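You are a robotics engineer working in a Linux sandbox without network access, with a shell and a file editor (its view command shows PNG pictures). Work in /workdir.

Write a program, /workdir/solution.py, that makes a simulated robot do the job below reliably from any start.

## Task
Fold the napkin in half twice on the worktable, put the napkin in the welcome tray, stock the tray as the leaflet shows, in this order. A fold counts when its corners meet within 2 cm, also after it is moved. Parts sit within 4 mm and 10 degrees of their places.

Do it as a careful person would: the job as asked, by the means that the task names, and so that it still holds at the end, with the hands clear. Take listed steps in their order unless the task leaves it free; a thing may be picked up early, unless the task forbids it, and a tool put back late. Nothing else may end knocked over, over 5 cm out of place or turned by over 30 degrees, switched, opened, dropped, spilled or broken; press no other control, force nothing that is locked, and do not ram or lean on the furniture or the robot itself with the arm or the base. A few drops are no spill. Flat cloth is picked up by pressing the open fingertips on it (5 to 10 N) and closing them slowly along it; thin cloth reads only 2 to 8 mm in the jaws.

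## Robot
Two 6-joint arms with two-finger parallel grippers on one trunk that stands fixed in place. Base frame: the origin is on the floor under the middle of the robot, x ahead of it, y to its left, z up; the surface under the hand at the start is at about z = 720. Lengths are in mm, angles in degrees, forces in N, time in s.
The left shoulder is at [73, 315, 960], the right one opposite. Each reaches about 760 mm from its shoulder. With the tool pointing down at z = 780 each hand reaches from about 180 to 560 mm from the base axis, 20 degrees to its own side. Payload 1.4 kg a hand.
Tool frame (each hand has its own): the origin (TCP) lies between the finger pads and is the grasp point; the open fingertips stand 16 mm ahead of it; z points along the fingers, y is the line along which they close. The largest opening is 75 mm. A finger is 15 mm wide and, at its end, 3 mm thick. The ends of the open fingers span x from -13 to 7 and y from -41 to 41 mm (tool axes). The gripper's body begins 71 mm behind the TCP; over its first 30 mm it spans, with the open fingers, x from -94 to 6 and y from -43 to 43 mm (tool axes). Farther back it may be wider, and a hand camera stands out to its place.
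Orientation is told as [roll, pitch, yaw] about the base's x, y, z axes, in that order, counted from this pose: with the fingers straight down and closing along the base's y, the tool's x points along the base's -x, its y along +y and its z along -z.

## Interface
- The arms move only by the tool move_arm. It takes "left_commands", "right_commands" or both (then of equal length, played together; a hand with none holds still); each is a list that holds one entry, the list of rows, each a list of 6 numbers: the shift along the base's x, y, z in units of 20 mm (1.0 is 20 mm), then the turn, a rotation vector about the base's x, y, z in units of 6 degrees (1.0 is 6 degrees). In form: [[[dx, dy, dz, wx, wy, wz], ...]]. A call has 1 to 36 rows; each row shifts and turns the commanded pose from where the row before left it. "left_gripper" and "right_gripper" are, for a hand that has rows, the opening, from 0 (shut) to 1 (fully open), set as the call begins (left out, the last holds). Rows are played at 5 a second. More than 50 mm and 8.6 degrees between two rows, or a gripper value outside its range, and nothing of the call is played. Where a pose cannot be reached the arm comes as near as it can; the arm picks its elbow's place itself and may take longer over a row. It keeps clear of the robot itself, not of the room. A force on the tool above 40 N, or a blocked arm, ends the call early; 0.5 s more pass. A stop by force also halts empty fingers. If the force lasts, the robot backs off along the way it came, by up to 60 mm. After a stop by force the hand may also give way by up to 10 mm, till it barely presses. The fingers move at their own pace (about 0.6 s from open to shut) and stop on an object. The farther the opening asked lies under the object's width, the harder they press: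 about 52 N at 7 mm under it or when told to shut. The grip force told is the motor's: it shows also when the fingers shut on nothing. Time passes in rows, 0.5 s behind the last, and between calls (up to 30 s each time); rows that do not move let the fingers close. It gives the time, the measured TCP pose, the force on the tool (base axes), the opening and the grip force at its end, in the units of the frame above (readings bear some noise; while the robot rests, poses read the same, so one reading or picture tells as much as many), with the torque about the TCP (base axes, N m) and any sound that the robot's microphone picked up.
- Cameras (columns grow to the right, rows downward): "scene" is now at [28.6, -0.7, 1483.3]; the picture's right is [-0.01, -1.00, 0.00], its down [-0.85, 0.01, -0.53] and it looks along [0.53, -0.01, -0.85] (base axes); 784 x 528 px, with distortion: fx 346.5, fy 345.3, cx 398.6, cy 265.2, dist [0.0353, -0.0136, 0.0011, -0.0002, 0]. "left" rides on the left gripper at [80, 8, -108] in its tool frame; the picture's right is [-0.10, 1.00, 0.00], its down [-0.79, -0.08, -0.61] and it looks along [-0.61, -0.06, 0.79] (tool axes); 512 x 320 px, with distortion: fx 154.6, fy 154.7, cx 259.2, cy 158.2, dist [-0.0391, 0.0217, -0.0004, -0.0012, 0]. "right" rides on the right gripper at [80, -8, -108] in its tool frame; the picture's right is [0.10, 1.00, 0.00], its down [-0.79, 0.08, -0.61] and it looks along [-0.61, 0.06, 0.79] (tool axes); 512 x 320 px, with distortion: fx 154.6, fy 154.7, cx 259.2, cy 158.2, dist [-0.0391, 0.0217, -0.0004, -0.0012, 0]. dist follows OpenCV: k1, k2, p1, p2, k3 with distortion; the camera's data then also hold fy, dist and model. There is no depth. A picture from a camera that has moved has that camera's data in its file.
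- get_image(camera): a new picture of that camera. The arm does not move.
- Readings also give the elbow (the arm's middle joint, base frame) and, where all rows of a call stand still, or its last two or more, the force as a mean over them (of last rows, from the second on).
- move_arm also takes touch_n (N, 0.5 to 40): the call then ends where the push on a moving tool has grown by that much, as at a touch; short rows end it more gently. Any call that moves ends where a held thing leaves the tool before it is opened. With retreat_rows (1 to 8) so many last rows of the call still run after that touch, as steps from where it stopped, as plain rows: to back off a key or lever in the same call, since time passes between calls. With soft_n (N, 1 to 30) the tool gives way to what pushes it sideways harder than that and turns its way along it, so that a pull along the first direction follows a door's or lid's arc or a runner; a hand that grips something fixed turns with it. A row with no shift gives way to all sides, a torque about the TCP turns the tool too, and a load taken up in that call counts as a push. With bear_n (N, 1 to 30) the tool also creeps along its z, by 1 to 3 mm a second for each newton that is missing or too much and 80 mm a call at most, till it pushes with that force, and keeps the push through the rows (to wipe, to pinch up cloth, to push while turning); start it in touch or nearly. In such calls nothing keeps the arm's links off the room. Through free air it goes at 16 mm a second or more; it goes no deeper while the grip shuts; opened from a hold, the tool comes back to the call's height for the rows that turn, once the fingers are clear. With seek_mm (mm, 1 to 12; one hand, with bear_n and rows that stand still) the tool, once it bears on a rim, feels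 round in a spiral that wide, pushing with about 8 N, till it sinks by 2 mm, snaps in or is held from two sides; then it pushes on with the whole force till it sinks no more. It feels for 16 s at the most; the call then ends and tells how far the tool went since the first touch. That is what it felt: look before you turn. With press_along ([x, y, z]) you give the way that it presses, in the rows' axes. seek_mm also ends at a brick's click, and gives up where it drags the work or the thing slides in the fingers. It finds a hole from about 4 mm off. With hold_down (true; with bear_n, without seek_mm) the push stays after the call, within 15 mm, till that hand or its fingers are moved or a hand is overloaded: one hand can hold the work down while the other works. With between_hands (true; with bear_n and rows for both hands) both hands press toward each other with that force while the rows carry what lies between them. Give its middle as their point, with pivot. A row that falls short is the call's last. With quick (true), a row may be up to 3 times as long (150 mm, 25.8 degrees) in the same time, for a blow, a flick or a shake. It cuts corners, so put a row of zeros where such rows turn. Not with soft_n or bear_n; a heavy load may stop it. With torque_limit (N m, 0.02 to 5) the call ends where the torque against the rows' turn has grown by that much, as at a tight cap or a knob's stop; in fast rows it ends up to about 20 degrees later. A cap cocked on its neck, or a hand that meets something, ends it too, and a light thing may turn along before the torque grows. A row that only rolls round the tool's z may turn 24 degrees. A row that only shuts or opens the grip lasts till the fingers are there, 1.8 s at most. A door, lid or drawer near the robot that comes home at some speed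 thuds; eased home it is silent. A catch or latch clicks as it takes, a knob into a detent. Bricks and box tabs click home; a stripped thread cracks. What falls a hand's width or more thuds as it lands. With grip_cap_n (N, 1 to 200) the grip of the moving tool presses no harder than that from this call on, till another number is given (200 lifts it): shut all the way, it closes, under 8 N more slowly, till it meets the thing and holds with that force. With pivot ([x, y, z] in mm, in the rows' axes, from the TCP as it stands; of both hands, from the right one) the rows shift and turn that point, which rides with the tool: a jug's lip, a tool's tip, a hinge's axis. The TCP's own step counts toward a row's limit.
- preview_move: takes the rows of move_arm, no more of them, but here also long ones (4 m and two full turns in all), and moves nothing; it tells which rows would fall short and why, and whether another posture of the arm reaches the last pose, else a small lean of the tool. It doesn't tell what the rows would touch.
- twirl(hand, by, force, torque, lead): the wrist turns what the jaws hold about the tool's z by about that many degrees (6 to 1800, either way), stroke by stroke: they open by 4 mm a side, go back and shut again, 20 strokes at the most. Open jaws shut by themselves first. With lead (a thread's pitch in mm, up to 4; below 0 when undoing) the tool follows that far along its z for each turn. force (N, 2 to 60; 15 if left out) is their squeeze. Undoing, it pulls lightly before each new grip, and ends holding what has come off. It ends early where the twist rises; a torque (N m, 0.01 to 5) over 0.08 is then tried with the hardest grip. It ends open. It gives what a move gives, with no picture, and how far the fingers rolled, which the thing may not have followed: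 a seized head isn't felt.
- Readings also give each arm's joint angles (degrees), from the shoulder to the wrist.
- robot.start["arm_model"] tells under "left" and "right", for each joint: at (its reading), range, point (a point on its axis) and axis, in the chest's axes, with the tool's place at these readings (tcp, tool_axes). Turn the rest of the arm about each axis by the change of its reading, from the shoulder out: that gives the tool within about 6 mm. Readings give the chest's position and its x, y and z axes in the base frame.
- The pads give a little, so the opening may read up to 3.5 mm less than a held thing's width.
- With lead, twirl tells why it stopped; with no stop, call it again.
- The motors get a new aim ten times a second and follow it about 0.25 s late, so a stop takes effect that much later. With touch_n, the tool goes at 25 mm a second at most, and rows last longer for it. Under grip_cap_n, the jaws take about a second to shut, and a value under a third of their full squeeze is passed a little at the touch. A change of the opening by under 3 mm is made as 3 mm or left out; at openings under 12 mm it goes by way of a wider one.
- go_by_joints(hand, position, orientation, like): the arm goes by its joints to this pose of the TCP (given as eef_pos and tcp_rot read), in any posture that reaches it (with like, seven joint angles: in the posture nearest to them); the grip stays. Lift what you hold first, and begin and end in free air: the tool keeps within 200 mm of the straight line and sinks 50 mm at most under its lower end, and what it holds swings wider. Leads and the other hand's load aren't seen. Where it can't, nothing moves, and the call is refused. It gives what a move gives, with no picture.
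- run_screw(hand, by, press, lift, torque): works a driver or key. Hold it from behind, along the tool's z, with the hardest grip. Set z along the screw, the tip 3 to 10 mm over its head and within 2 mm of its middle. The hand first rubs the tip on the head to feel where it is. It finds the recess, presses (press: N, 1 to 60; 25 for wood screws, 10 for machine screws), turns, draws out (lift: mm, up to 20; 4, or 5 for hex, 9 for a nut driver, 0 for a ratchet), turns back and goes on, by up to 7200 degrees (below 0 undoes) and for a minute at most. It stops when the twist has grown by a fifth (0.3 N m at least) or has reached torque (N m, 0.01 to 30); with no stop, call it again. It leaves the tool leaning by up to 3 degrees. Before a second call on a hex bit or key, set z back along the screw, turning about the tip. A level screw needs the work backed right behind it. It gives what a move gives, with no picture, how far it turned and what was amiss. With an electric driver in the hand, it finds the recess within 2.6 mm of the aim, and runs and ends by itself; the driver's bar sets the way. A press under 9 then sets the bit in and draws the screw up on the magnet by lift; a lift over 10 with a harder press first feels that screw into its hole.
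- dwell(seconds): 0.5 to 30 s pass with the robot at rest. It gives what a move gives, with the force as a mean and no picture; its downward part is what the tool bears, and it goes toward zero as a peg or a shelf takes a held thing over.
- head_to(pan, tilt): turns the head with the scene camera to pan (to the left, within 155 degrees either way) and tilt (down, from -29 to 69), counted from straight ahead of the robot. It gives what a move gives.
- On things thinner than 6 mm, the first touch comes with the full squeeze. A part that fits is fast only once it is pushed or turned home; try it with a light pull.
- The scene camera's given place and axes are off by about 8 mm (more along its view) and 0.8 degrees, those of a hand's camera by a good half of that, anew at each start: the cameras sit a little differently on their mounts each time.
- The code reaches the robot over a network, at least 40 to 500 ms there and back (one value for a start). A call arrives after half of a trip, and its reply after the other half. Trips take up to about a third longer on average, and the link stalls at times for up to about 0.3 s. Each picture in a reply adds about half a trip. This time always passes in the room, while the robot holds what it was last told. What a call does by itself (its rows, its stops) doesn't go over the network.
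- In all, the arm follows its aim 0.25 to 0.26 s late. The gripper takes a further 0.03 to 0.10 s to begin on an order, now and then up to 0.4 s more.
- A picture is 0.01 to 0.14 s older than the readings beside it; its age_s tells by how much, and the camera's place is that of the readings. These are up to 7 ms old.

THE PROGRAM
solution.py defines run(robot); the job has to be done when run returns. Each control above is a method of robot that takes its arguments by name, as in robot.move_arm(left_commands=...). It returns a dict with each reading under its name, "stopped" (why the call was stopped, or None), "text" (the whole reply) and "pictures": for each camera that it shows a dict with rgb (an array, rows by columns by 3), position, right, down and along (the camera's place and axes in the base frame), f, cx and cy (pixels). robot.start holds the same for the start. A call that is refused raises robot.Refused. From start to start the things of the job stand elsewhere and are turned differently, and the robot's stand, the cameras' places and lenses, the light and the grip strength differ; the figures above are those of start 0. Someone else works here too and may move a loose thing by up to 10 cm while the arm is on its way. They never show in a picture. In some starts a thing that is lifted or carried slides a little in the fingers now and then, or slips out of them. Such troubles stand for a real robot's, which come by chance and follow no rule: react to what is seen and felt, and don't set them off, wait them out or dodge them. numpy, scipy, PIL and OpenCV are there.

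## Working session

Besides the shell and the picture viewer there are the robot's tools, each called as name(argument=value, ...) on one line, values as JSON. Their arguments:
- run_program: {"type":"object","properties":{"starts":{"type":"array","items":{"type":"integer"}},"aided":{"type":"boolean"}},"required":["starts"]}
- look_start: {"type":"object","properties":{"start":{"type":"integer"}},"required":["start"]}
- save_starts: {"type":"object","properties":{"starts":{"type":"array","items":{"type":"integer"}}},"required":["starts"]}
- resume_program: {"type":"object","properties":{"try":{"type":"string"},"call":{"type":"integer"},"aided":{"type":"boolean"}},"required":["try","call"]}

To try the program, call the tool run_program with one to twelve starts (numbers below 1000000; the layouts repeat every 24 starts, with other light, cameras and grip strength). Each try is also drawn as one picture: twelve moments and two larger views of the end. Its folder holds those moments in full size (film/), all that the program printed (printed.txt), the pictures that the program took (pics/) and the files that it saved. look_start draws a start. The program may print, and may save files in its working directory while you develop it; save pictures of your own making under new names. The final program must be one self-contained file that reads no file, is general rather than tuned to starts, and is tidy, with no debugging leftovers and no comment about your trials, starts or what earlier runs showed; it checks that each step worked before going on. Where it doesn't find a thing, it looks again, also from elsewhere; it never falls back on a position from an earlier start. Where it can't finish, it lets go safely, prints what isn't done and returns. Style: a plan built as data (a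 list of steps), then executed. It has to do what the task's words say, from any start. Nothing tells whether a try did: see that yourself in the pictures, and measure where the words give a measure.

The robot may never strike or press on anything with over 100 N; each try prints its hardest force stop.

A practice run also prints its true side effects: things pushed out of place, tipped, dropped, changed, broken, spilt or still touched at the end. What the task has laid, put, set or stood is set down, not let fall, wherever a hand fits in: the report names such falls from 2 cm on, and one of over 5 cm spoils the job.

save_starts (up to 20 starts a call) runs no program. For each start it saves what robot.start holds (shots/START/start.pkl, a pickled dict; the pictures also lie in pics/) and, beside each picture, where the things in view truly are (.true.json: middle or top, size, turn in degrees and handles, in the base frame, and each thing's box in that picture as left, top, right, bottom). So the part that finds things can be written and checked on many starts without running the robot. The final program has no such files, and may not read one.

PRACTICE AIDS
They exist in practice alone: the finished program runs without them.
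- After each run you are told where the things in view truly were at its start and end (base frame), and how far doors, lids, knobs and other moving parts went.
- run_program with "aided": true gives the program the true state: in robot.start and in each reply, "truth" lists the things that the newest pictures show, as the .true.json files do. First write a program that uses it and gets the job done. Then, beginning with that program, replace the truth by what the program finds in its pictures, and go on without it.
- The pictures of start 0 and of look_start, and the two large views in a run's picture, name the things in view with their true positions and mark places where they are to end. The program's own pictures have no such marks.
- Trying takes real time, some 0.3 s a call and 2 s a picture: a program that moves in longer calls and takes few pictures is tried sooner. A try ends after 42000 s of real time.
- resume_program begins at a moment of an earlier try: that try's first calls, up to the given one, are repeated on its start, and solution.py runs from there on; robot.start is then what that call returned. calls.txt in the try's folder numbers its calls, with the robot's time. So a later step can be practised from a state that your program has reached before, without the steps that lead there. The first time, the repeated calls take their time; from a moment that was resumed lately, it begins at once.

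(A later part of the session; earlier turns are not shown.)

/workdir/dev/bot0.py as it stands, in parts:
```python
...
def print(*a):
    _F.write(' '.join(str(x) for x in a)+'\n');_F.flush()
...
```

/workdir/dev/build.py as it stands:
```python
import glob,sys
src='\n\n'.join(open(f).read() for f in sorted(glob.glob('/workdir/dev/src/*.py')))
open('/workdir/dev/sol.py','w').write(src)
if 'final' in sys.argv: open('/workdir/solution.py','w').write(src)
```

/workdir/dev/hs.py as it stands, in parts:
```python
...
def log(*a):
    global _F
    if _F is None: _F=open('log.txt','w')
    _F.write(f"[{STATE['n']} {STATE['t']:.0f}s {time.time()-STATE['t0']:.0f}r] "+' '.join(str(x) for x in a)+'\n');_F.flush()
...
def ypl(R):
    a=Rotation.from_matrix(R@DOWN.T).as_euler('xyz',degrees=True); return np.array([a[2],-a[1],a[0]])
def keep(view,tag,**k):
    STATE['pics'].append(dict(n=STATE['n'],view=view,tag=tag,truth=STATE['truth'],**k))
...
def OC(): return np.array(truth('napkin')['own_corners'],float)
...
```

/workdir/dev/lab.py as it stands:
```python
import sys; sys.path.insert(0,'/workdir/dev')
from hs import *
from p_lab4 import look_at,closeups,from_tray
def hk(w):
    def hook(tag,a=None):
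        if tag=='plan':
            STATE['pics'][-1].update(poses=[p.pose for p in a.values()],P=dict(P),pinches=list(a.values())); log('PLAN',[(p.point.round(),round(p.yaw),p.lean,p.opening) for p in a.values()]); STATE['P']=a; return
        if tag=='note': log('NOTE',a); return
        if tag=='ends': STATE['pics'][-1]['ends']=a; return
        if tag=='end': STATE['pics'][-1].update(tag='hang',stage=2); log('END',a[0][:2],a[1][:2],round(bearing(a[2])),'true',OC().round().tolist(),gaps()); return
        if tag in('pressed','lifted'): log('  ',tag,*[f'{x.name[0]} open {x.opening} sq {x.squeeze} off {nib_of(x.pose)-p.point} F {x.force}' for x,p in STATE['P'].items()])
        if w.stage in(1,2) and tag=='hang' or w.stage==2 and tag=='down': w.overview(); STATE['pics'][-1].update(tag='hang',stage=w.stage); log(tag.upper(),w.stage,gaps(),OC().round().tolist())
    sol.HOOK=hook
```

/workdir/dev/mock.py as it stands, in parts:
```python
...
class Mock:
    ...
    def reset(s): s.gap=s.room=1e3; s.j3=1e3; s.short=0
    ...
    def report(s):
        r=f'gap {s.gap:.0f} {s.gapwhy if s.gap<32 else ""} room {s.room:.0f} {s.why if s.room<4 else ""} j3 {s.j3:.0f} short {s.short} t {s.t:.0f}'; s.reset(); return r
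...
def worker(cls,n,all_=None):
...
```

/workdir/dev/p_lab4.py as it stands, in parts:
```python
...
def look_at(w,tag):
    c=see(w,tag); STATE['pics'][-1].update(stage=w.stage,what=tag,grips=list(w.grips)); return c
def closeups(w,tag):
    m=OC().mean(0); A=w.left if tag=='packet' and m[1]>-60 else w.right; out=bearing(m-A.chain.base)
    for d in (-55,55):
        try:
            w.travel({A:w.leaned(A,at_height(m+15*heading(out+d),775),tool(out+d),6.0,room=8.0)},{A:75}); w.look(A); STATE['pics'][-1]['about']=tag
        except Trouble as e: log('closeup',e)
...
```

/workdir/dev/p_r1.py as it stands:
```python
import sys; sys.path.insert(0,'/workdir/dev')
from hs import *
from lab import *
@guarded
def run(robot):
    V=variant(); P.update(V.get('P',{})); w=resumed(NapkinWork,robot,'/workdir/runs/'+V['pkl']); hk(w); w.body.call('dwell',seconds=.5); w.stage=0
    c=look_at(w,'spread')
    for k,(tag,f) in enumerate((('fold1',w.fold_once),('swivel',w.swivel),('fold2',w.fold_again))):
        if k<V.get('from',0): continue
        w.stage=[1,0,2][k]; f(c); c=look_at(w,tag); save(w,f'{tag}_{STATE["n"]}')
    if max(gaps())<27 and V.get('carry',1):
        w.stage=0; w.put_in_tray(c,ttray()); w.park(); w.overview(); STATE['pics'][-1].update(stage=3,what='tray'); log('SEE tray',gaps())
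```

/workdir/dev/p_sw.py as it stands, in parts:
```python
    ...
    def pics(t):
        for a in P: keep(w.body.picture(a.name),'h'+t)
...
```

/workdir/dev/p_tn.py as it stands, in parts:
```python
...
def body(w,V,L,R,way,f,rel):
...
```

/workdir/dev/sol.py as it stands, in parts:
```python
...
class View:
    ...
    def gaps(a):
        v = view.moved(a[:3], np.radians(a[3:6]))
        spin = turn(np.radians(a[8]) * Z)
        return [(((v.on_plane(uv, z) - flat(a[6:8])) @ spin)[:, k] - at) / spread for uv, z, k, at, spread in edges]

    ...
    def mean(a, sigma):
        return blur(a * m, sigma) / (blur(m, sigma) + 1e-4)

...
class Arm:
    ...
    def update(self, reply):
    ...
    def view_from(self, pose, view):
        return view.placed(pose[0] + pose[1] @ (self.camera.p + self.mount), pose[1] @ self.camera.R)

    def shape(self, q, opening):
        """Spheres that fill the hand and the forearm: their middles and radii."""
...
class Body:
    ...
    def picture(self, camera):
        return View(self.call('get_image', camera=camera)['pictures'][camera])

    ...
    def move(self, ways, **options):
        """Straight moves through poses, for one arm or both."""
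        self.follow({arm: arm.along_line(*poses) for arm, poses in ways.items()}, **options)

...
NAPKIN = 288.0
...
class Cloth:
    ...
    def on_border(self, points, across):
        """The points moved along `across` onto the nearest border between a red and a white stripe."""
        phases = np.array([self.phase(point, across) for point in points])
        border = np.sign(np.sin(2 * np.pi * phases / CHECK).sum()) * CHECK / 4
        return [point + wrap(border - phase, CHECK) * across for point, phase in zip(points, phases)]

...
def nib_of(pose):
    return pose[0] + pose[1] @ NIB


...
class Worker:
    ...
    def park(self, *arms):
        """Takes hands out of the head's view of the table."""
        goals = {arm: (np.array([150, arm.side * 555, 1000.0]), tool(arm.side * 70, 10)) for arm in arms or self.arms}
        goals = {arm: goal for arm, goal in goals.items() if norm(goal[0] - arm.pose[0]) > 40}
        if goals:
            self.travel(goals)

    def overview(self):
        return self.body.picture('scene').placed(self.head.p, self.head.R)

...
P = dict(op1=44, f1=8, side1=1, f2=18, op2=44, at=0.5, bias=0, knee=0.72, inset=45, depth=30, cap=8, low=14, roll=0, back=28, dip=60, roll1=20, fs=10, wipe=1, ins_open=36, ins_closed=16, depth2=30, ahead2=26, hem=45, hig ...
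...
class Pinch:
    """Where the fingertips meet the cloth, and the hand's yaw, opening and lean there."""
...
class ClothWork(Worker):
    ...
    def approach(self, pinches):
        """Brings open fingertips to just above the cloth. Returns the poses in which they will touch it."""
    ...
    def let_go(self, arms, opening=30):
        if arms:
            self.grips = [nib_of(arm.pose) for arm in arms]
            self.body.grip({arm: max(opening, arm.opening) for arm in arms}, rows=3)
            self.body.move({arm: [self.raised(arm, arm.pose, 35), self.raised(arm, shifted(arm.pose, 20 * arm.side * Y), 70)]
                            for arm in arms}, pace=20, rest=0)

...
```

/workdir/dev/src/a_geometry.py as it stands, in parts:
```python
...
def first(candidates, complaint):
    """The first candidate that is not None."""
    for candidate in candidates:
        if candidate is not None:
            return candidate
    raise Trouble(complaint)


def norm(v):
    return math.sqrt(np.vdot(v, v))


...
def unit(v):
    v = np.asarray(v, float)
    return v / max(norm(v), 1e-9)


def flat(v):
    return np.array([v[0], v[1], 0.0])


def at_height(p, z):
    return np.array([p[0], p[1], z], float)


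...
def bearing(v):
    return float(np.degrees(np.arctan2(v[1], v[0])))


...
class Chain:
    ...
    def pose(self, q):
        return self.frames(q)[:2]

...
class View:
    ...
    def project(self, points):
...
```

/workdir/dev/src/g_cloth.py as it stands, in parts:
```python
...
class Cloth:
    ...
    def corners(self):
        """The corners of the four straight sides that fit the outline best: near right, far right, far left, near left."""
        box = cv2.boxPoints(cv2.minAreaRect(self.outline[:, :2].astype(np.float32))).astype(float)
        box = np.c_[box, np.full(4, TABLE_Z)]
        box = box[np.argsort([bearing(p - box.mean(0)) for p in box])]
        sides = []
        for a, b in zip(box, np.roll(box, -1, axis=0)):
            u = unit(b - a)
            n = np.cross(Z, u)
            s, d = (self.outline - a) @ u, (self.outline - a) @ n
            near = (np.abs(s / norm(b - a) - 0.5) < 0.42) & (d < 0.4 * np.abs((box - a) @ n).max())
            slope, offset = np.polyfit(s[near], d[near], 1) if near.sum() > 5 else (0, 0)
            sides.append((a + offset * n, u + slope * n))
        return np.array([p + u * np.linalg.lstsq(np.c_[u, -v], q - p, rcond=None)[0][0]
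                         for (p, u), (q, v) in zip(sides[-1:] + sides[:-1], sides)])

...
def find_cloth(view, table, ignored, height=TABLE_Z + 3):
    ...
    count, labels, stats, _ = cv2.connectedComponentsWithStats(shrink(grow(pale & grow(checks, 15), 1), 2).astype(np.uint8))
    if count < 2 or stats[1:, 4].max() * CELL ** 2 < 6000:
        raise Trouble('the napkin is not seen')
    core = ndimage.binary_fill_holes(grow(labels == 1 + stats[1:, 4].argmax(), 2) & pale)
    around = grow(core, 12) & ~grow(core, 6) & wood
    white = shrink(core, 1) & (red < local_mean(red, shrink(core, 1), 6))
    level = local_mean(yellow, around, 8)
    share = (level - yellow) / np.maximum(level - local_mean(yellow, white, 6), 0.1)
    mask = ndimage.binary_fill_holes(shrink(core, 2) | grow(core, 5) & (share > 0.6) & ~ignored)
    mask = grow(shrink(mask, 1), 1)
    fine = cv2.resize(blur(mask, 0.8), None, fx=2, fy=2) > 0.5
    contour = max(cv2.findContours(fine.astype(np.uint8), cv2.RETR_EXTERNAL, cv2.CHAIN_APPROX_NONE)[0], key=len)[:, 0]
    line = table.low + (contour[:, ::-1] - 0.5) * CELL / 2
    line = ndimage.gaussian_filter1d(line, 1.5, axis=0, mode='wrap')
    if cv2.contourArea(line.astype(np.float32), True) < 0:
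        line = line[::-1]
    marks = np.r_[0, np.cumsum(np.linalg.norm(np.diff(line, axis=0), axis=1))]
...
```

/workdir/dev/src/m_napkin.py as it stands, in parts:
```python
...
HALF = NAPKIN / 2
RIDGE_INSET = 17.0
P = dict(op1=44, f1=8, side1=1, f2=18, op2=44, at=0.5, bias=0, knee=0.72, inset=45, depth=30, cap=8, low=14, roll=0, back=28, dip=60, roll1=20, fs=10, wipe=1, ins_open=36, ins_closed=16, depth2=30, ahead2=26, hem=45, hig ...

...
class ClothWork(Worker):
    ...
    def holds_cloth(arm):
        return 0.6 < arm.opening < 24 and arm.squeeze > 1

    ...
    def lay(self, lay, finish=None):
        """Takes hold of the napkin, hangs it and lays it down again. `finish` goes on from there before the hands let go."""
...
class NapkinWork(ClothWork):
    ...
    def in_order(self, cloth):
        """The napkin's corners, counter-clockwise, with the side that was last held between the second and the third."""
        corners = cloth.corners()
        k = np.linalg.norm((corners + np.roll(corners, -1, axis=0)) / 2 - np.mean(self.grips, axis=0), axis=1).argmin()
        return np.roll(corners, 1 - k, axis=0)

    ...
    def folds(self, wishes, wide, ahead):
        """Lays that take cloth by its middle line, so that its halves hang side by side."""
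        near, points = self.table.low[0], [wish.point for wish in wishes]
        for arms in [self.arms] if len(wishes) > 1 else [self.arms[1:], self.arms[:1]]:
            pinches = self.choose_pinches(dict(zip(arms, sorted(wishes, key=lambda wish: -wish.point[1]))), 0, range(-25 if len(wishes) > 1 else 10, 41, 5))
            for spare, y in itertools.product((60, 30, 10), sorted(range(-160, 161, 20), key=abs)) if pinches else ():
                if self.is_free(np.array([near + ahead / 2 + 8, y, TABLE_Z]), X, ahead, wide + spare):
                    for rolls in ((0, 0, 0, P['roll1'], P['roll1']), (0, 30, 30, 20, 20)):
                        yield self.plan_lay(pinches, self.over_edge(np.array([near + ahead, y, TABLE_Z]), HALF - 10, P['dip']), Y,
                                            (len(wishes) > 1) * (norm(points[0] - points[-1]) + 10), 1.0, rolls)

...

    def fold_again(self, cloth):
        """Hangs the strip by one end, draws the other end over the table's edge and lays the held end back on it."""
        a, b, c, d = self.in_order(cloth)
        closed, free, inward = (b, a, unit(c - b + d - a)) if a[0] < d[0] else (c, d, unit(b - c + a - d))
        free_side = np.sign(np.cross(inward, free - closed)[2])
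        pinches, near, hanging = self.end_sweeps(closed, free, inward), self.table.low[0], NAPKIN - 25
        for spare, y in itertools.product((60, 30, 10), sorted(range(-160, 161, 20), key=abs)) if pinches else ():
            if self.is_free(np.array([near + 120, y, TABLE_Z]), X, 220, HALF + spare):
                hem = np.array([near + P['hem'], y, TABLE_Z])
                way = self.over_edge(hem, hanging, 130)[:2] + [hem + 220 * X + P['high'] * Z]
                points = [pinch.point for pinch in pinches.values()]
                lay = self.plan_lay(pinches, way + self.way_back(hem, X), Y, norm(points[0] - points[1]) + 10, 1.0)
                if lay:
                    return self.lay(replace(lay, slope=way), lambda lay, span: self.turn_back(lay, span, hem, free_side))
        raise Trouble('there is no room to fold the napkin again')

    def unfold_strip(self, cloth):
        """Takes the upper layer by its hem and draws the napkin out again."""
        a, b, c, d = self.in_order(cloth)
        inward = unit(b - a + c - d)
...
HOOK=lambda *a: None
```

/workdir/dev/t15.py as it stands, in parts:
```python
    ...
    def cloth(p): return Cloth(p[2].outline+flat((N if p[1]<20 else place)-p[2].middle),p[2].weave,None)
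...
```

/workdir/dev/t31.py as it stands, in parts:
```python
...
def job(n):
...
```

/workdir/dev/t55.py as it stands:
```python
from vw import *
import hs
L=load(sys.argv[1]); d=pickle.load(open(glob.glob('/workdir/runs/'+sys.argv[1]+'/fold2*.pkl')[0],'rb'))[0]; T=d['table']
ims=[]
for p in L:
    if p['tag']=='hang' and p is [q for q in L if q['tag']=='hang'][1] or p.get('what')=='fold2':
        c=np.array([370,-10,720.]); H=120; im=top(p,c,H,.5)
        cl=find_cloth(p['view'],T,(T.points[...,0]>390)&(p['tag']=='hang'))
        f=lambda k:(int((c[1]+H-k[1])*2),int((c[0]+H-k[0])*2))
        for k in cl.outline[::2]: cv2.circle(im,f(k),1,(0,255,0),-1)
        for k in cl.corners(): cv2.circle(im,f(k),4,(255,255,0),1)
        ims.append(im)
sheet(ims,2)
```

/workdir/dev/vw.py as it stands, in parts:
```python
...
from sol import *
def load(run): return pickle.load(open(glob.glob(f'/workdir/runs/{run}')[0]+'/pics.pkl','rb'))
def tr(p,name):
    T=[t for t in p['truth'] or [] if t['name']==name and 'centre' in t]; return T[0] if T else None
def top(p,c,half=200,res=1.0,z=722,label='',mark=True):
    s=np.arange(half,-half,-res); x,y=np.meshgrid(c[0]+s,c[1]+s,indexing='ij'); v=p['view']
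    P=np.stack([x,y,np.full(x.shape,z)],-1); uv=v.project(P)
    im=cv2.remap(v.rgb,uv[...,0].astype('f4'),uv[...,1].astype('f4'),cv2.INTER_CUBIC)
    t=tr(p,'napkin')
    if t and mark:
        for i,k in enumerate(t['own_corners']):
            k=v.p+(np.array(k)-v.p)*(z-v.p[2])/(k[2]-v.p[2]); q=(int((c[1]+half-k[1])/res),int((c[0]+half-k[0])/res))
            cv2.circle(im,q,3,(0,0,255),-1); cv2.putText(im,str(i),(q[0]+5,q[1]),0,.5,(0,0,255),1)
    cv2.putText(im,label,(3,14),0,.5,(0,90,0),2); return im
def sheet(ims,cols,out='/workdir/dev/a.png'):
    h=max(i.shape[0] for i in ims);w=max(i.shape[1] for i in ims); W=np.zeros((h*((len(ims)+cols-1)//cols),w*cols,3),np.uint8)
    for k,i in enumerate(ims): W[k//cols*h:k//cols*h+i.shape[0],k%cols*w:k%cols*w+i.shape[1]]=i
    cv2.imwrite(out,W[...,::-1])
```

View /workdir/dev/a.png

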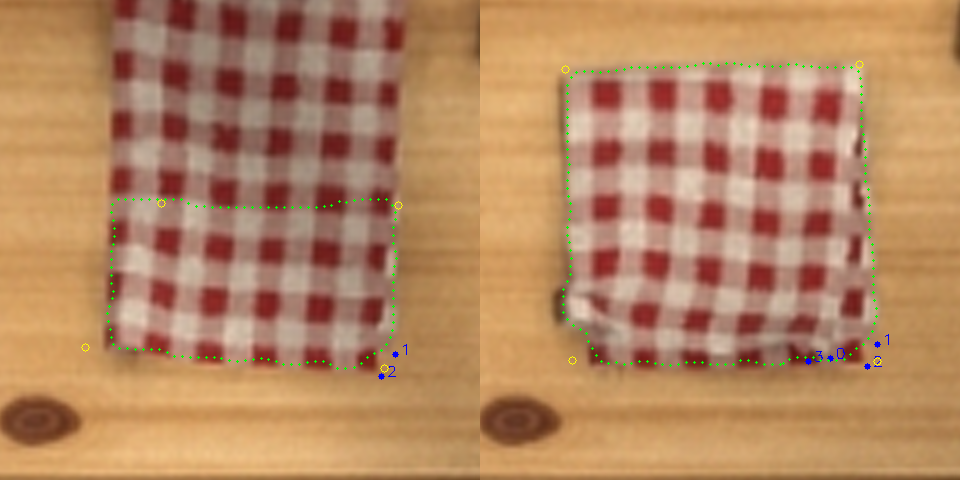

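```bash
cd /workdir/dev; python - <<'E'
s=open('src/g_cloth.py').read()
s=s.replace("(share > 0.6)","(share > 0.5)")
s=s.replace('''        sides = []
        for a, b in zip(box''','''        sides, tangents = [], np.roll(self.outline, -2, axis=0) - np.roll(self.outline, 2, axis=0)
        for a, b in zip(box''')
s=s.replace('''near = (np.abs(s / norm(b - a) - 0.5) < 0.42) & (d < 0.4 * np.abs((box - a) @ n).max())''','''near = (np.abs(s / norm(b - a) - 0.5) < 0.42) & (d < 0.4 * np.abs((box - a) @ n).max()) & (tangents @ u > 6.5)''')
open('src/g_cloth.py','w').write(s)
s=open('lab.py').read()
s=s.replace("def hk(w):","""def intool(w,tag,pics=False):
    w.overview(); STATE['pics'][-1].update(tag='hang' if tag!='shut' else 'x',stage=2); oc=OC(); o=[]
    for x in STATE['P']:
        n=nib_of(x.pose); near=np.linalg.norm(oc-n,axis=1)<(75 if tag!='down' else 70); o.append(f'{x.name[0]} nib {n.round()} ypl {ypl(x.pose[1]).round()} op {x.opening} '+' '.join(f'{k}:{((oc[k]-n)@x.pose[1]).round()}' for k in np.flatnonzero(near)))
        if pics: keep(x.view_from(x.pose,w.body.picture(x.name)),'lifted',pose=x.pose)
    log(' TOOL',tag,gaps(),*o)
def hk(w):""")
s=s.replace("        if w.stage in(1,2) and tag=='hang' or w.stage==2 and tag=='down':","        if w.stage==2 and tag in('shut','lifted','hang','down'): intool(w,tag,tag in('hang','down')); return\n        if w.stage==1 and tag=='hang':")
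open('lab.py','w').write(s)
s=open('p_r1.py').read()
s=s.replace("P.update(V.get('P',{}));","P.update(V.get('P',{})); sol.ARM_GAP=V.get('gap',36.);")
s=s.replace("    if max(gaps())<27 and","""    if V.get('close'): closeups(w,'packet')
    if V.get('pat'):
        oc=OC(); k=oc[:,2].argmax(); A=w.right if oc[k,1]<oc[:,1].mean()+1e3 else w.left; p=at_height(oc[k]+6*unit(flat(c.middle-oc[k])),726); out=bearing(p-A.chain.base)
        STATE['P']=Q={A:Pinch(p,out,0,0)}; pose=w.approach(Q)[A]; w.body.move({A:[pose]},pace=8,rest=4,push={A:-8*Z},pressing=True); w.let_go([A],0); c=look_at(w,'pat')
    if max(gaps())<27 and""")
open('p_r1.py','w').write(s)
E
python build.py; python t55.py 061_start288; cp p_r1.py ../solution.py;  echo "dict(pkl='061_start288/swivel_16.pkl',gap=22.,close=1,pat=1,carry=0,P=dict(ins_open=48,ins_closed=14),**{'from':2})" > variants.txt; sed -n '90,96p' ../runs/061_start288/calls.txt; python - <<'E'
import sys; sys.path.insert(0,'/workdir/dev')
from t31 import *
sol.ARM_GAP=22.; P.update(ins_open=48,ins_closed=14); print(job(0))
E
```

```text
90 232.5 s move_arm
91 234.4 s move_arm
92 241.5 s move_arm
93 241.8 s get_image
94 247.1 s move_arm
95 251.8 s move_arm
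96 252.0 s get_image
0 near 260 c [428.  46.] | [(l -87 0) (r 92 5)] r30 [423.  40.] 0s  | sw 90 l0,30 [425.  40.] 0s  | [(l -90 40) (r 90 40)] r0 [377.   0.] 1s  | (-14 1.0 20 -26) 0s
```

resume_program(try="061_start288", call=93, aided=true)

```text
start 288: the program ran to its end; ended at 273 s after 17 calls; force stops 0; side effects: none; picture: runs/062_start288/film.png
truly, at the start (base frame, mm): napkin middle [457.0, 40.0, 742.0], its own corners [[462.0, 38.0, 720.0], [503.0, -40.0, 725.0], [401.0, 6.0, 721.0], [464.0, 132.0, 721.0]], 20% lying open; worktable top [660.0, -5.0, 720.0], turned -90.0 degrees; welcome tray top [536.0, -276.0, 726.0], turned 166.0 degrees; welcome tray middle [521.0, -337.0, 734.0], turned 166.0 degrees; schnapps flask middle [333.0, 363.0, 790.0], turned -149.0 degrees; cranberry jam jar middle [661.0, 262.0, 740.0], turned -86.0 degrees; apricot jam jar middle [267.0, 301.0, 740.0], turned 87.0 degrees; little honey jar middle [602.0, 360.0, 753.0], turned -122.0 degrees; pewter cup middle [539.0, 404.0, 751.0], turned 52.0 degrees; pewter cup middle [424.0, 365.0, 751.0], turned -92.0 degrees; souvenir cow bell middle [422.0, 285.0, 757.0], turned -92.0 degrees; wooden heart middle [410.0, 481.0, 730.0], turned 179.0 degrees; pantry board middle [463.0, 324.0, 724.0], turned -92.0 degrees
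truly, at the end (base frame, mm): napkin middle [406.0, 47.0, 722.0], its own corners [[248.0, 17.0, 728.0], [532.0, -46.0, 723.0], [535.0, -50.0, 722.0], [254.0, 15.0, 721.0]], 50% lying open; worktable top [660.0, -5.0, 720.0], turned -90.0 degrees; welcome tray top [536.0, -276.0, 726.0], turned 166.0 degrees; welcome tray middle [521.0, -337.0, 734.0], turned 166.0 degrees; schnapps flask middle [333.0, 363.0, 790.0], turned -149.0 degrees; cranberry jam jar middle [661.0, 262.0, 740.0], turned -86.0 degrees; apricot jam jar middle [267.0, 301.0, 740.0], turned 87.0 degrees; little honey jar middle [602.0, 360.0, 753.0], turned -122.0 degrees; pewter cup middle [539.0, 404.0, 751.0], turned 52.0 degrees; pewter cup middle [424.0, 365.0, 751.0], turned -92.0 degrees; souvenir cow bell middle [422.0, 285.0, 757.0], turned -92.0 degrees; wooden heart middle [410.0, 481.0, 730.0], turned 179.0 degrees; pantry board middle [463.0, 324.0, 724.0], turned -92.0 degrees
EXC lay.pinches)
    ~~~~~~~~~~^^^^^^^^^^^^^
  File "/workdir/dev/sol.py", line 1252, in pinch
    self.check_held(poses)
    ~~~~~~~~~~~~~~~^^^^^^^
  File "/workdir/dev/sol.py", line 1260, in check_held
    raise Trouble('the napkin is not in the fingers')
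sol.Trouble: the napkin is not in the fingers
```

```bash
cd /workdir/dev; cat > t57.py <<'E'
from vw import *
ims=[]; S=320
for r in sys.argv[1:]:
  for p in load(r):
    v=p['view']; t=tr(p,'napkin')
    if p['tag']=='lifted':
        u=v.project(nib_of(p['pose'])); W=150
    elif p.get('about')=='packet':
        u=v.project(np.mean(t['own_corners'],0)); W=120
    elif p.get('what') in('fold2','pat'):
        ims.append(cv2.resize(top(p,np.array(t['centre']),110,.6),(S,S))); continue
    else: continue
    im=cv2.resize(cv2.getRectSubPix(v.rgb,(W,W),(float(u[0]),float(u[1]))),(S,S),interpolation=cv2.INTER_CUBIC)
    if t:
      for k,w in enumerate((v.project(np.array(t['own_corners']))-u)*S/W+S/2): cv2.circle(im,tuple(w.astype(int)),2,(0,0,255),-1); cv2.putText(im,str(k),tuple(w.astype(int)+3),0,.4,(0,0,255),1)
    ims.append(im)
sheet(ims,4)
E
grep -v "look\|NAP\|SAVED" ../runs/062_start288/log.txt | cut -c1-250; python t57.py 062_start288
```

```text
[0 0s 78r] VARIANT dict(pkl='061_start288/swivel_16.pkl',gap=22.,close=1,pat=1,carry=0,P=dict(ins_open=48,ins_closed=14),**{'from':2})
[2 243s 81r] SEE spread area 0.5 sides [288. 142. 292. 144.] true 0.5 [294, 290, 3, 8, 295, 289] [4. 3. 2. 1.]
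[2 243s 81r] PLAN [(array([304., 127., 720.]), -99, 40, 46), (array([291.,  46., 720.]), 81, 40, 46)]
[11 263s 107r]    pressed l open 45.6 sq 0.1 off [ 3.3 -0.1 -0.6] F [-4.7  2.  11.7] r open 45.7 sq 0.1 off [6.  4.8 5.1] F [-3.1 -3.2 12.8]
[12 266s 129r]   grip left 0.9 51.8N nib [313.1 124.2 720.1] [-100.6   40.6    2.2] F [-0.2  0.2  8.9] right 2.2 52.3N nib [305.1  53.6 726. ] [82.2 42.4 -2.5] F [-1.5 -1.9  9.7]
[13 266s 133r]  TOOL shut [279, 285, 4, 15, 282, 281] l nib [313. 124. 720.] ypl [-101.   41.    2.] op 0.9  r nib [305.  54. 726.] ypl [82. 42. -3.] op 2.2 0:[ 19.  19. -27.] 3:[ 19.  21. -13.]
[14 269s 145r]    lifted l open 0.5 sq 51.9 off [-2.2 -2.  29. ] F [ 1.9 -1.2 -1.7] r open 2.2 sq 52.2 off [-2.1  7.1 35.4] F [ 1.7  3.2 -3.1]
[15 269s 147r]  TOOL lifted [273, 281, 5, 10, 277, 277] l nib [302. 125. 749.] ypl [-100.   41.    1.] op 0.5  r nib [289.  53. 755.] ypl [82. 42.  0.] op 2.2 0:[ 24.  16. -27.] 3:[ 21.  19. -18.]
[16 271s 152r]   grip left 29.6 0.1N nib [297.  128.8 747.3] [-98.   39.7  -1. ] F [ 1.7 -0.7 -1. ] right 30.3 0.1N nib [282.4  45.6 750.3] [81.1 39.8  1.9] F [ 2.2  1.5 -1.8]
[17 273s 154r] Traceback (most recent call last):
  File "/workdir/dev/hs.py", line 41, in run
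    try: f(robot)
         ~^^^^^^^
  File "solution.py", line 10, in run
                        ~^^^
  File "/workdir/dev/sol.py", line 1546, in fold_again
    return self.lay(replace(lay, slope=way), lambda lay, span: self.turn_back(lay, span, hem, free_side))
           ~~~~~~~~^^^^^^^^^^^^^^^^^^^^^^^^^^^^^^^^^^^^^^^^^^^^^^^^^^^^^^^^^^^^^^^^^^^^^^^^^^^^^^^^^^^^^^
  File "/workdir/dev/sol.py", line 1317, in lay
    self.pinch(lay.pinches)
    ~~~~~~~~~~^^^^^^^^^^^^^
  File "/workdir/dev/sol.py", line 1252, in pinch
    self.check_held(poses)
    ~~~~~~~~~~~~~~~^^^^^^^
  File "/workdir/dev/sol.py", line 1260, in check_held
    raise Trouble('the napkin is not in the fingers')
sol.Trouble: the napkin is not in the fingers
Traceback (most recent call last):
  File "/workdir/dev/t57.py", line 17, in <module>
    sheet(ims,4)
    ~~~~~^^^^^^^
  File "/workdir/dev/vw.py", line 17, in sheet
    h=max(i.shape[0] for i in ims);w=max(i.shape[1] for i in ims); W=np.zeros((h*((len(ims)+cols-1)//cols),w*cols,3),np.uint8)
ValueError: max() iterable argument is empty
```

View /workdir/dev/a.png

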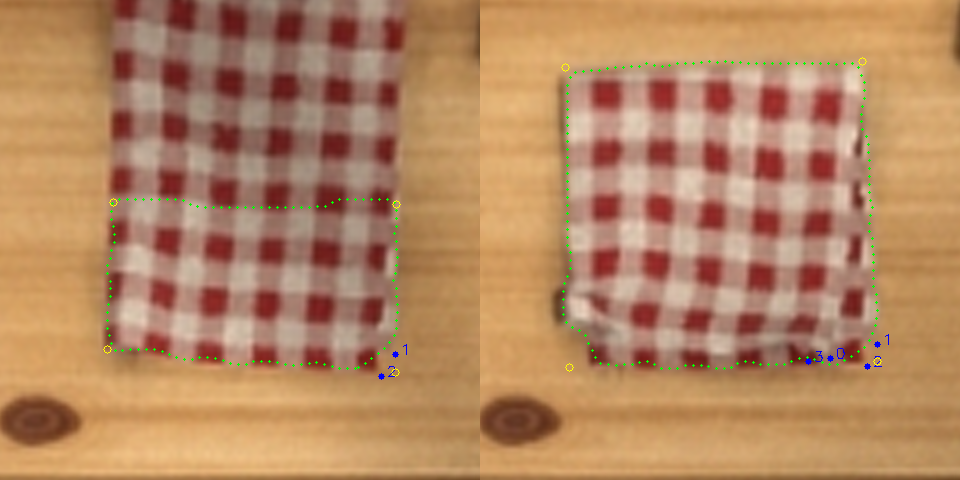

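```bash
cd /workdir/dev; grep "NAP" ../runs/062_start288/log.txt | cut -c1-200; cat > t58.py <<'E'
from vw import *
ims=[]
for p in load(sys.argv[1]):
    if p['view'].rgb.shape[1]>600:
        v=p['view']; u=v.project(np.array(eval(sys.argv[2]),float)); W=120; S=420
        im=cv2.resize(cv2.getRectSubPix(v.rgb,(W,W),(float(u[0]),float(u[1]))),(S,S),interpolation=cv2.INTER_CUBIC)
        for k,w in enumerate((v.project(np.array(tr(p,'napkin')['own_corners']))-u)*S/W+S/2): cv2.circle(im,tuple(w.astype(int)),2,(0,0,255),-1); cv2.putText(im,str(k),tuple(w.astype(int)+3),0,.4,(0,0,255),1)
        ims.append(im)
sheet(ims,3)
E
python t58.py 062_start288 "[320,70,720]"
```

```text
[2 243s 80r] NAP  731.0 0.5 [[272, 3, 724], [562, -44, 723], [563, -47, 722], [278, 7, 721]]
[13 266s 133r] NAP  743.0 0.47 [[281, 25, 733], [550, -47, 723], [553, -50, 722], [281, 35, 722]]
[15 269s 147r] NAP  772.0 0.47 [[269, 19, 760], [532, -46, 723], [535, -50, 722], [267, 28, 755]]
```

View /workdir/dev/a.png

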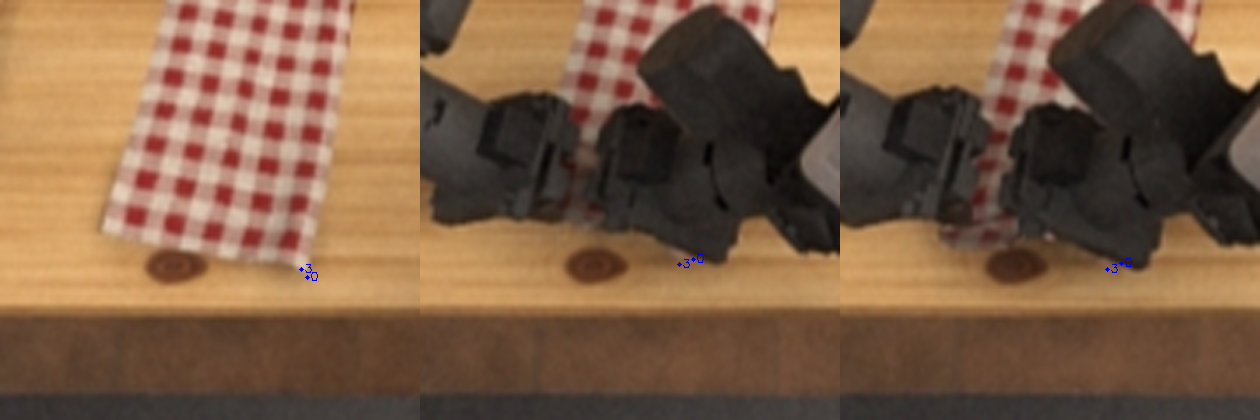

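```bash
cd /workdir/runs; for r in 045 046 047; do for d in ${r}_*; do echo == $d; grep -v "look\|NAP\|SAVED" $d/log.txt | cut -c1-170 | head -24; done; done 2>&1 | head -70; echo; grep -h -B1 -A1 "pressed" 058_*/log.txt 060_*/log.txt | grep -A1 "open 69\|open 70" | grep grip | cut -c1-120
```

```text
== 045_start136
[0 0s 0r] VARIANT (14,24,44,15)
[2 189s 2r] SEE half area 0.48 sides [140. 285. 140. 288.] true 0.5 [4, 9, 287, 292, 290, 289] [1. 1. 9. 1.]
[2 189s 2r] REL [[-3, 143, 1], [-1, 140, 1], [-6, -147, 9], [-9, -149, 1]]
[10 209s 53r]   grip right 6.2 9.1N nib [384.1 -21.6 718.4] [ 1.  14.8 -0.3] F [-2.9 -3.6 26.8]
[13 212s 67r] RES 14 24 44 off [-2.1 -1.8 -1.3] F [-3.9 -4.6 27.4] open 6.2 2.2 [14, 7] [[23, 58, 1], [17, 45, 1], [21, -58, 8], [20, -59, 1]]
== 046_start136
[0 0s 0r] VARIANT (2,8,44,15)
[2 189s 2r] SEE half area 0.48 sides [140. 285. 140. 288.] true 0.5 [4, 9, 287, 292, 290, 289] [1. 1. 9. 1.]
[2 189s 2r] REL [[-3, 143, 1], [-1, 140, 1], [-6, -147, 9], [-9, -149, 1]]
[11 207s 33r]   grip right 1.5 53.8N nib [399.2 -21.2 720.4] [ 0.9 15.8 -0.3] F [-2.9 -2.7 11.5]
[14 210s 45r] RES 2 8 44 off [2.2 1.9 0.7] F [-2.3 -3.3 10.4] open 1.5 1.5 [76, 77] [[3, 138, 3], [15, 63, 1], [26, -67, 3], [1, -140, 1]]
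== 047_start136
[0 0s 0r] VARIANT (2,22,60,15)
[2 189s 3r] SEE half area 0.48 sides [140. 285. 140. 288.] true 0.5 [4, 9, 287, 292, 290, 289] [1. 1. 9. 1.]
[2 189s 3r] REL [[-3, 143, 1], [-1, 140, 1], [-6, -147, 9], [-9, -149, 1]]
[10 209s 43r]   grip right 7.2 13.1N nib [400.1 -20.5 719.1] [ 1.  16.1 -0.7] F [-2.7 -2.6 25.6]
[13 212s 56r] RES 2 22 60 off [-0.6 -0.2 -0.7] F [-4.5 -4.8 24.9] open 7.2 2.2 [26, 8] [[20, 61, 1], [14, 36, 1], [27, -56, 8], [24, -55, 1]]

[82 216s 797r]   grip right 4.4 11.7N nib [423.8  17.8 716.2] [ 2.3 10.  -0.3] F [ 0.8  0.2 21.5]
[223 598s 2324r]   grip right 4.6 9.3N nib [449.3  18.2 715.8] [-2.9 10.1 -0.5] F [ 2.2  0.5 19.3]
[265 670s 2463r]   grip right 4.0 8.3N nib [426.8   0.7 714.9] [ 0.3  9.8 -0.6] F [-1.1 -1.4 21.4]
[101 256s 966r]   grip right 5.4 8.2N nib [400.   -1.4 717.7] [ 4.2  9.9 -0.2] F [-1.9 -2.  21.7]
[139 375s 1418r]   grip right 5.5 10.3N nib [ 436.1 -115.9  718.2] [3.  9.9 0.2] F [-2.4 -0.6 20.8]
[126 321s 1232r]   grip right 5.1 9.6N nib [429.5 -22.1 716.1] [ 0.9  9.8 -0.8] F [-4.1 -1.9 20.4]
[83 200s 789r]   grip right 3.7 14.5N nib [424.7  53.5 715.9] [-1.2 10.3 -0.6] F [ 1.4  0.5 20.7]
[127 317s 1330r]   grip right 4.3 9.8N nib [426.6  -0.4 712.3] [-5.3  9.4 -0.9] F [ 1.5  1.7 21.5]
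[97 236s 808r]   grip right 4.5 6.8N nib [462.4 -26.7 717.8] [39.3 10.2 -0.5] F [ 0.3  0.3 20.5]
[148 384s 1180r]   grip right 3.4 10.0N nib [418.8  33.6 717.2] [100.7   9.9   0.3] F [-2.1 -1.6 20.1]
```

```bash
cd /workdir/dev; ls ../runs | grep "^02[89]\|^030"; for d in ../runs/029* ../runs/030*; do grep -v "look\|NAP\|SAVED" $d/log.txt | cut -c1-190 | tail -9; done; cat > t59.py <<'E'
from vw import *
import pickle
class U(pickle.Unpickler):
    def find_class(s,m,n):
        try: return super().find_class(m,n)
        except Exception: return type(n,(),{})
ims=[]
for r in sys.argv[1:]:
  L=[p for p in U(open(glob.glob(f'/workdir/runs/{r}*')[0]+'/pics.pkl','rb')).load() if p['view'].rgb.shape[1]>600 and tr(p,'napkin')]
  for p in L[-4:]:
        v=p['view']; oc=np.array(tr(p,'napkin')['own_corners']); u=v.project(np.array(tr(p,'napkin')['centre'],float)); W=150; S=300
        im=cv2.resize(cv2.getRectSubPix(v.rgb,(W,W),(float(u[0]),float(u[1]))),(S,S),interpolation=cv2.INTER_CUBIC)
        for k,w in enumerate((v.project(oc)-u)*S/W+S/2): cv2.circle(im,tuple(w.astype(int)),2,(0,0,255),-1); cv2.putText(im,str(k),tuple(w.astype(int)+3),0,.4,(0,0,255),1)
        ims.append(im)
sheet(ims,4)
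E
python t59.py 029 030
```

```text
028_start136
029_start136
030_start77
                   pace=8, rest=5, pressing=True, grips=shut, grip_cap_n=60)
                   ^^^^^^^^^^^^^^^^^^^^^^^^^^^^^^^^^^^^^^^^^^^^^^^^^^^^^^^^^
  File "/workdir/dev/sol.py", line 661, in move
    self.follow({arm: arm.along_line(*poses) for arm, poses in ways.items()}, **options)
                      ~~~~~~~~~~~~~~^^^^^^^^
  File "/workdir/dev/sol.py", line 536, in along_line
    raise Trouble(f'the {self.name} hand cannot reach {b[0].round()}')
sol.Trouble: the left hand cannot reach [446.  10. 734.]

[30 332s 176r]    pressed l open 51.7 nib [465.8  41.5 716. ] r open 29.8 nib [ 146.4 -552.7  990.8]
[31 334s 192r]    shut l open 7.7 nib [466.4  26.2 717. ] r open 29.8 nib [ 146.3 -552.5  990.7]
[38 350s 283r]    pressed l open 7.8 nib [462.2  26.9 722.1] r open 63.8 nib [448.4 -58.4 721.1]
[39 354s 304r]   grip right 1.8 58.2N nib [454.8 -52.  721.1] [80.2 33.7 -1.9] F [-2.2 -1.8 10.2]
[39 354s 304r]    shut l open 7.8 nib [462.2  27.  722.3] r open 1.8 nib [454.8 -52.  721.1]
[42 360s 336r]    hang l open 7.8 nib [355.4  49.6 894.5] r open 1.8 nib [337.  -50.2 893.6]
[47 366s 373r]    down l open 7.8 nib [442.7  34.2 730. ] r open 1.8 nib [425.2 -64.4 730.6]
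[49 368s 385r]   grip left 29.8 0.0N nib [443.1  34.9 730.7] [-10.6  -0.1 -29.6] F [-0.9  1.   1.1] right 29.8 0.1N nib [425.  -63.7 730.8] [79.3 29.8 -0.9] F [-0.3  0.7  0.8]
[53 378s 400r] SEE fold2 area 0.31 sides [136. 204. 181. 163.] true 0.31 [25, 104, 94, 165, 108, 165] [ 1. 13. 19. 17.]
```

View /workdir/dev/a.png

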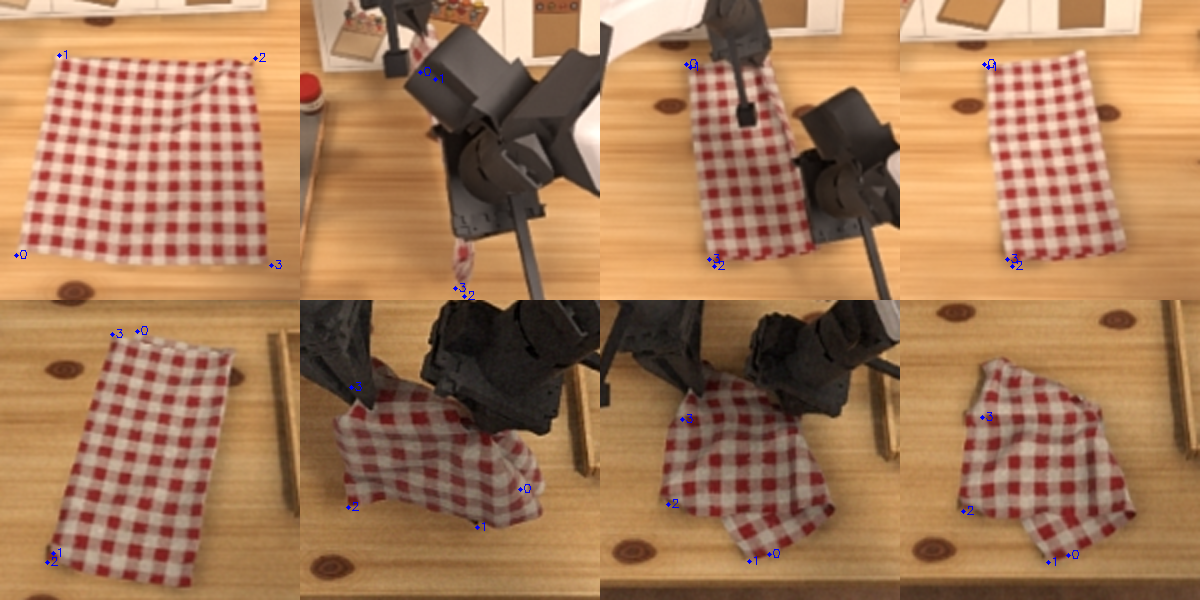

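```bash
cd /workdir/runs; for d in 058_*; do grep -h "SEE fold1\|HANG 2\|SEE fold2" $d/log.txt | grep -B1 -A1 "HANG 2" | sed "s/^\[[^]]*\]/${d:9}/; s/area.*true//" | cut -c1-110; done; cd ../dev; cat t50.py | head -20; python t50.py 2 $(cd ../runs; ls -d 058_*)
```

```text
288 SEE fold1  0.5 [294, 291, 2, 11, 296, 289] [2. 3. 2. 1.]
288 HANG 2 [47, 34, 27, 14, 42, 33] [29. 21. 22. 30.]
288 SEE fold2  0.24 [38, 29, 7, 11, 40, 27] [1. 2. 1. 1.]
288 SEE fold1  0.49 [281, 287, 27, 10, 292, 276] [ 1.  5. 17.  9.]
288 HANG 2 [43, 74, 27, 24, 60, 50] [20. 20. 15. 28.]
288 SEE fold2  0.25 [28, 7, 18, 11, 10, 21] [1. 1. 1. 8.]
315 SEE fold1  0.5 [291, 281, 10, 18, 297, 275] [9. 1. 2. 1.]
315 HANG 2 [32, 35, 26, 20, 33, 24] [26. 18. 25. 34.]
315 SEE fold2  0.24 [22, 25, 3, 21, 19, 26] [11. 14. 13.  4.]
341 SEE fold1  0.5 [288, 295, 10, 18, 295, 288] [19.  8.  2.  1.]
341 HANG 2 [45, 40, 24, 17, 53, 28] [39. 32. 10. 38.]
341 SEE fold2  0.27 [20, 35, 22, 8, 40, 16] [1. 8. 2. 2.]
369 SEE fold1  0.51 [271, 289, 26, 18, 294, 265] [ 8.  2.  1. 11.]
369 HANG 2 [55, 34, 47, 39, 69, 27] [52. 46.  1. 32.]
369 SEE fold2  0.25 [47, 43, 66, 39, 74, 35] [ 1.  3.  1. 14.]
385 SEE fold1  0.5 [2, 20, 288, 296, 289, 295] [ 1.  2. 17.  1.]
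385 HANG 2 [6, 33, 24, 28, 25, 25] [20. 24. 22. 14.]
385 SEE fold2  0.26 [3, 38, 16, 38, 14, 38] [ 8.  7. 20.  0.]
405 SEE fold1  0.49 [293, 297, 2, 16, 294, 296] [9. 5. 4. 1.]
405 HANG 2 [54, 35, 2, 21, 54, 34] [39. 29. 28. 40.]
405 SEE fold2  0.25 [36, 11, 23, 9, 15, 27] [4. 0. 1. 1.]
431 SEE fold1  0.48 [9, 13, 292, 292, 293, 291] [1. 1. 4. 1.]
431 HANG 2 [5, 12, 23, 23, 20, 27] [26. 24. 26. 22.]
431 SEE fold2  0.25 [14, 11, 3, 3, 14, 12] [1. 2. 1. 1.]
from vw import *
ims=[]
for r in sys.argv[2:]:
  for p in load(r):
    if p['tag']!='hang' or p['stage']!=int(sys.argv[1]): continue
    oc=np.array(tr(p,'napkin')['own_corners']); v=p['view']; u=v.project(oc.mean(0)+[0,0,60]); W=120; S=270
    im=cv2.resize(cv2.getRectSubPix(v.rgb,(W,W),(float(u[0]),float(u[1]))),(S,S),interpolation=cv2.INTER_CUBIC)
    for k,w in enumerate((v.project(oc)-u)*S/W+S/2): cv2.circle(im,tuple(w.astype(int)),2,(0,0,255),-1); cv2.putText(im,str(k),tuple(w.astype(int)+3),0,.4,(0,0,255),1)
    cv2.putText(im,r[-3:],(2,11),0,.4,(0,60,0),1); ims.append(im); print(r[-3:],(oc-[*oc.mean(0)[:2],720]).round().astype(int).tolist())
sheet(ims,4)
288 [[-16, 18, 29], [22, -8, 21], [-2, -21, 22], [-3, 12, 30]]
288 [[-13, 20, 20], [10, -16, 20], [-4, -38, 15], [6, 34, 28]]
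315 [[-13, -12, 26], [14, 3, 18], [-5, 20, 25], [5, -12, 34]]
341 [[2, -26, 39], [3, 18, 32], [-6, 18, 10], [2, -9, 38]]
369 [[-20, 27, 52], [6, -21, 46], [12, -7, 1], [2, 1, 32]]
385 [[-7, -9, 20], [-3, -7, 24], [-9, 16, 22], [19, 0, 14]]
405 [[-8, 30, 39], [6, -20, 29], [8, -20, 28], [-6, 10, 40]]
431 [[0, 10, 26], [4, 13, 24], [4, -10, 26], [-7, -12, 22]]
```

View /workdir/dev/a.png

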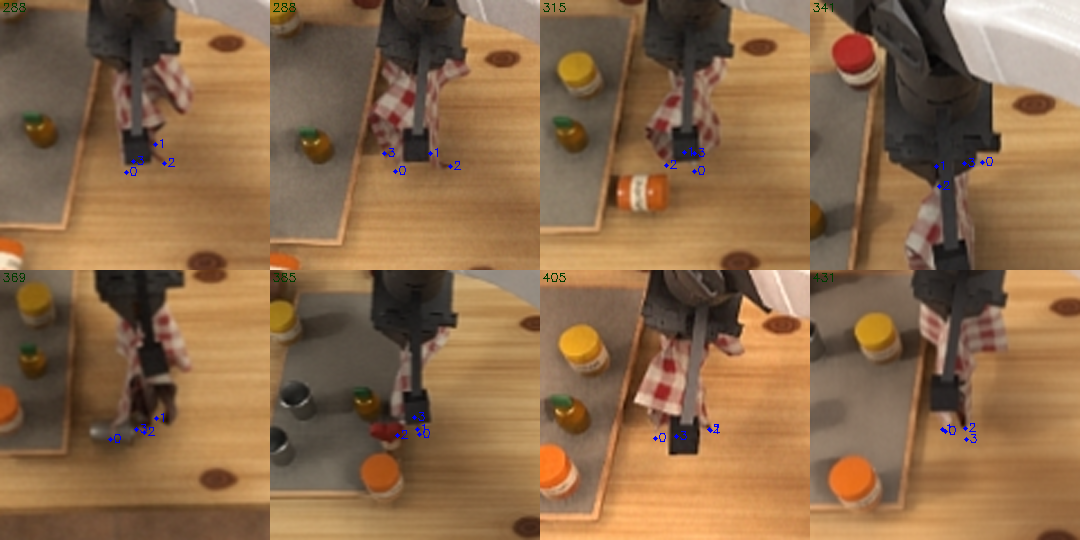

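```bash
cd /workdir/dev; python - <<'E'
s=open('src/m_napkin.py').read()
s=s.replace("rollb=0)","rollb=0, m=2, insf=16, insc=18, opf=72, opc=72, ff=20, fc=16, dsw=24, leans=(-25,41))")
s=s.replace("    def fold_again(self, cloth):\n",'''    def fold_again(self, cloth):
        if P['m'] == 3:
            return self.fold_back(cloth)
        a, b, c, d = self.in_order(cloth)
        closed, free = cloth.on_border([(b + c) / 2, (a + d) / 2], unit(c - b + d - a))
        HOOK('note', ('snap', [round(norm(p - q), 1) for p, q in zip((closed, free), [(b + c) / 2, (a + d) / 2])]))
        across = unit(free - closed)
        if P['m'] == 1:
            wishes = [Pinch(closed + P['at'] * (free - closed), bearing(across), P['opf'], press=P['ff'])]
        elif P['m'] == 2:
            wishes = [Pinch(closed + P['insc'] * across, bearing(across), P['opc'], press=P['fc']),
                      Pinch(free - P['insf'] * across, bearing(across), P['opf'], press=P['ff'])]
        else:
            wishes = [Pinch(closed + (P['dsw'] - 20) * across + P['bias'] * X, bearing(across) + 90, 40, press=P['fc']),
                      Pinch(free - (P['dsw'] - 20) * across + P['bias'] * X, bearing(across) + 90, 40, press=P['ff'])]
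        self.lay(first(self.folds(wishes, HALF, 210), 'there is no room to fold the napkin again'))

    def fold_back(self, cloth):
''')
s=s.replace("0, range(-25 if len(wishes) > 1 else 10, 41, 5))","0, range(*(P['leans'] if wide < NAPKIN else (-25, 41)), 5))")
s=s.replace("return 0.6 < arm.opening < 24","return 0.3 < arm.opening < 24")
open('src/m_napkin.py','w').write(s)
s=open('lab.py').read()
s=s.replace("if w.stage==2 and tag in('shut','lifted','hang','down'): intool(w,tag,tag in('hang','down')); return","if w.stage==2 and tag in('shut','lifted','hang','down') and P['m']==3: intool(w,tag,tag in('hang','down')); return\n        if w.stage==2 and tag=='lifted':\n            for x in STATE['P']: keep(x.view_from(x.pose,w.body.picture(x.name)),'lifted',pose=x.pose)")
s=s.replace("if w.stage==1 and tag=='hang':","if w.stage in(1,2) and tag=='hang':")
open('lab.py','w').write(s)
E
python build.py; cat > t60.py <<'E'
from t31 import *
import pickle
d,al=pickle.load(open('/workdir/runs/'+sys.argv[1],'rb'))
L=[p for p in pickle.load(open('/workdir/runs/'+sys.argv[1].split('/')[0]+'/pics.pkl','rb')) if p.get('what')==sys.argv[2]]
for v in sys.argv[3:]:
    w,m=worker(NapkinWork,int(sys.argv[1].split('start')[1].split('/')[0])); w.free=d['free']; w.grips=d['grips']; P0=dict(P); P.update(eval(v))
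    sol.HOOK=lambda t,a=None: t=='plan' and print([(x.name[0],p.point.round(),round(p.yaw),p.lean) for x,p in a.items()])
    w.park(); m.reset()
    try: w.fold_again(L[0]['cloth']); print(v,m.report())
    except Trouble as e: print(v,e)
    P.update(P0)
E
python t60.py 061_start288/swivel_16.pkl swivel "dict(m=2,leans=(20,46))" "dict(m=4,ff=10,fc=10)" "dict(m=1,leans=(10,41))"
```

```text
[('l', array([441., 101., 720.]), -100, 40), ('r', array([423.,  -6., 720.]), 80, 40)]
dict(m=2,leans=(20,46)) gap 50  room -11 (left cam vs 13@[422. 285. 757.] nib [407. 119. 676.] in ['fold_again', 'lay', 'pinch', 'move']) j3 53 short 0 t 39
[('l', array([444., 114., 720.]), -10, -5), ('r', array([420., -18., 720.]), -10, 5)]
dict(m=4,ff=10,fc=10) gap 45  room 25  j3 39 short 0 t 35
[('r', array([432.,  48., 720.]), 80, 10)]
dict(m=1,leans=(10,41)) gap 280  room 17  j3 39 short 0 t 36
```

```bash
cd /workdir/dev; cat > variants.txt <<'E'
dict(pkl='061_start288/swivel_16.pkl',close=1,carry=0,P=dict(m=2,leans=(20,46)),**{'from':2})
dict(pkl='061_start288/swivel_16.pkl',close=1,carry=0,P=dict(m=4,ff=10,fc=10),**{'from':2})
dict(pkl='061_start288/swivel_16.pkl',close=1,carry=0,P=dict(m=1,leans=(10,41)),**{'from':2})
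E
```

```text
(no output)
```

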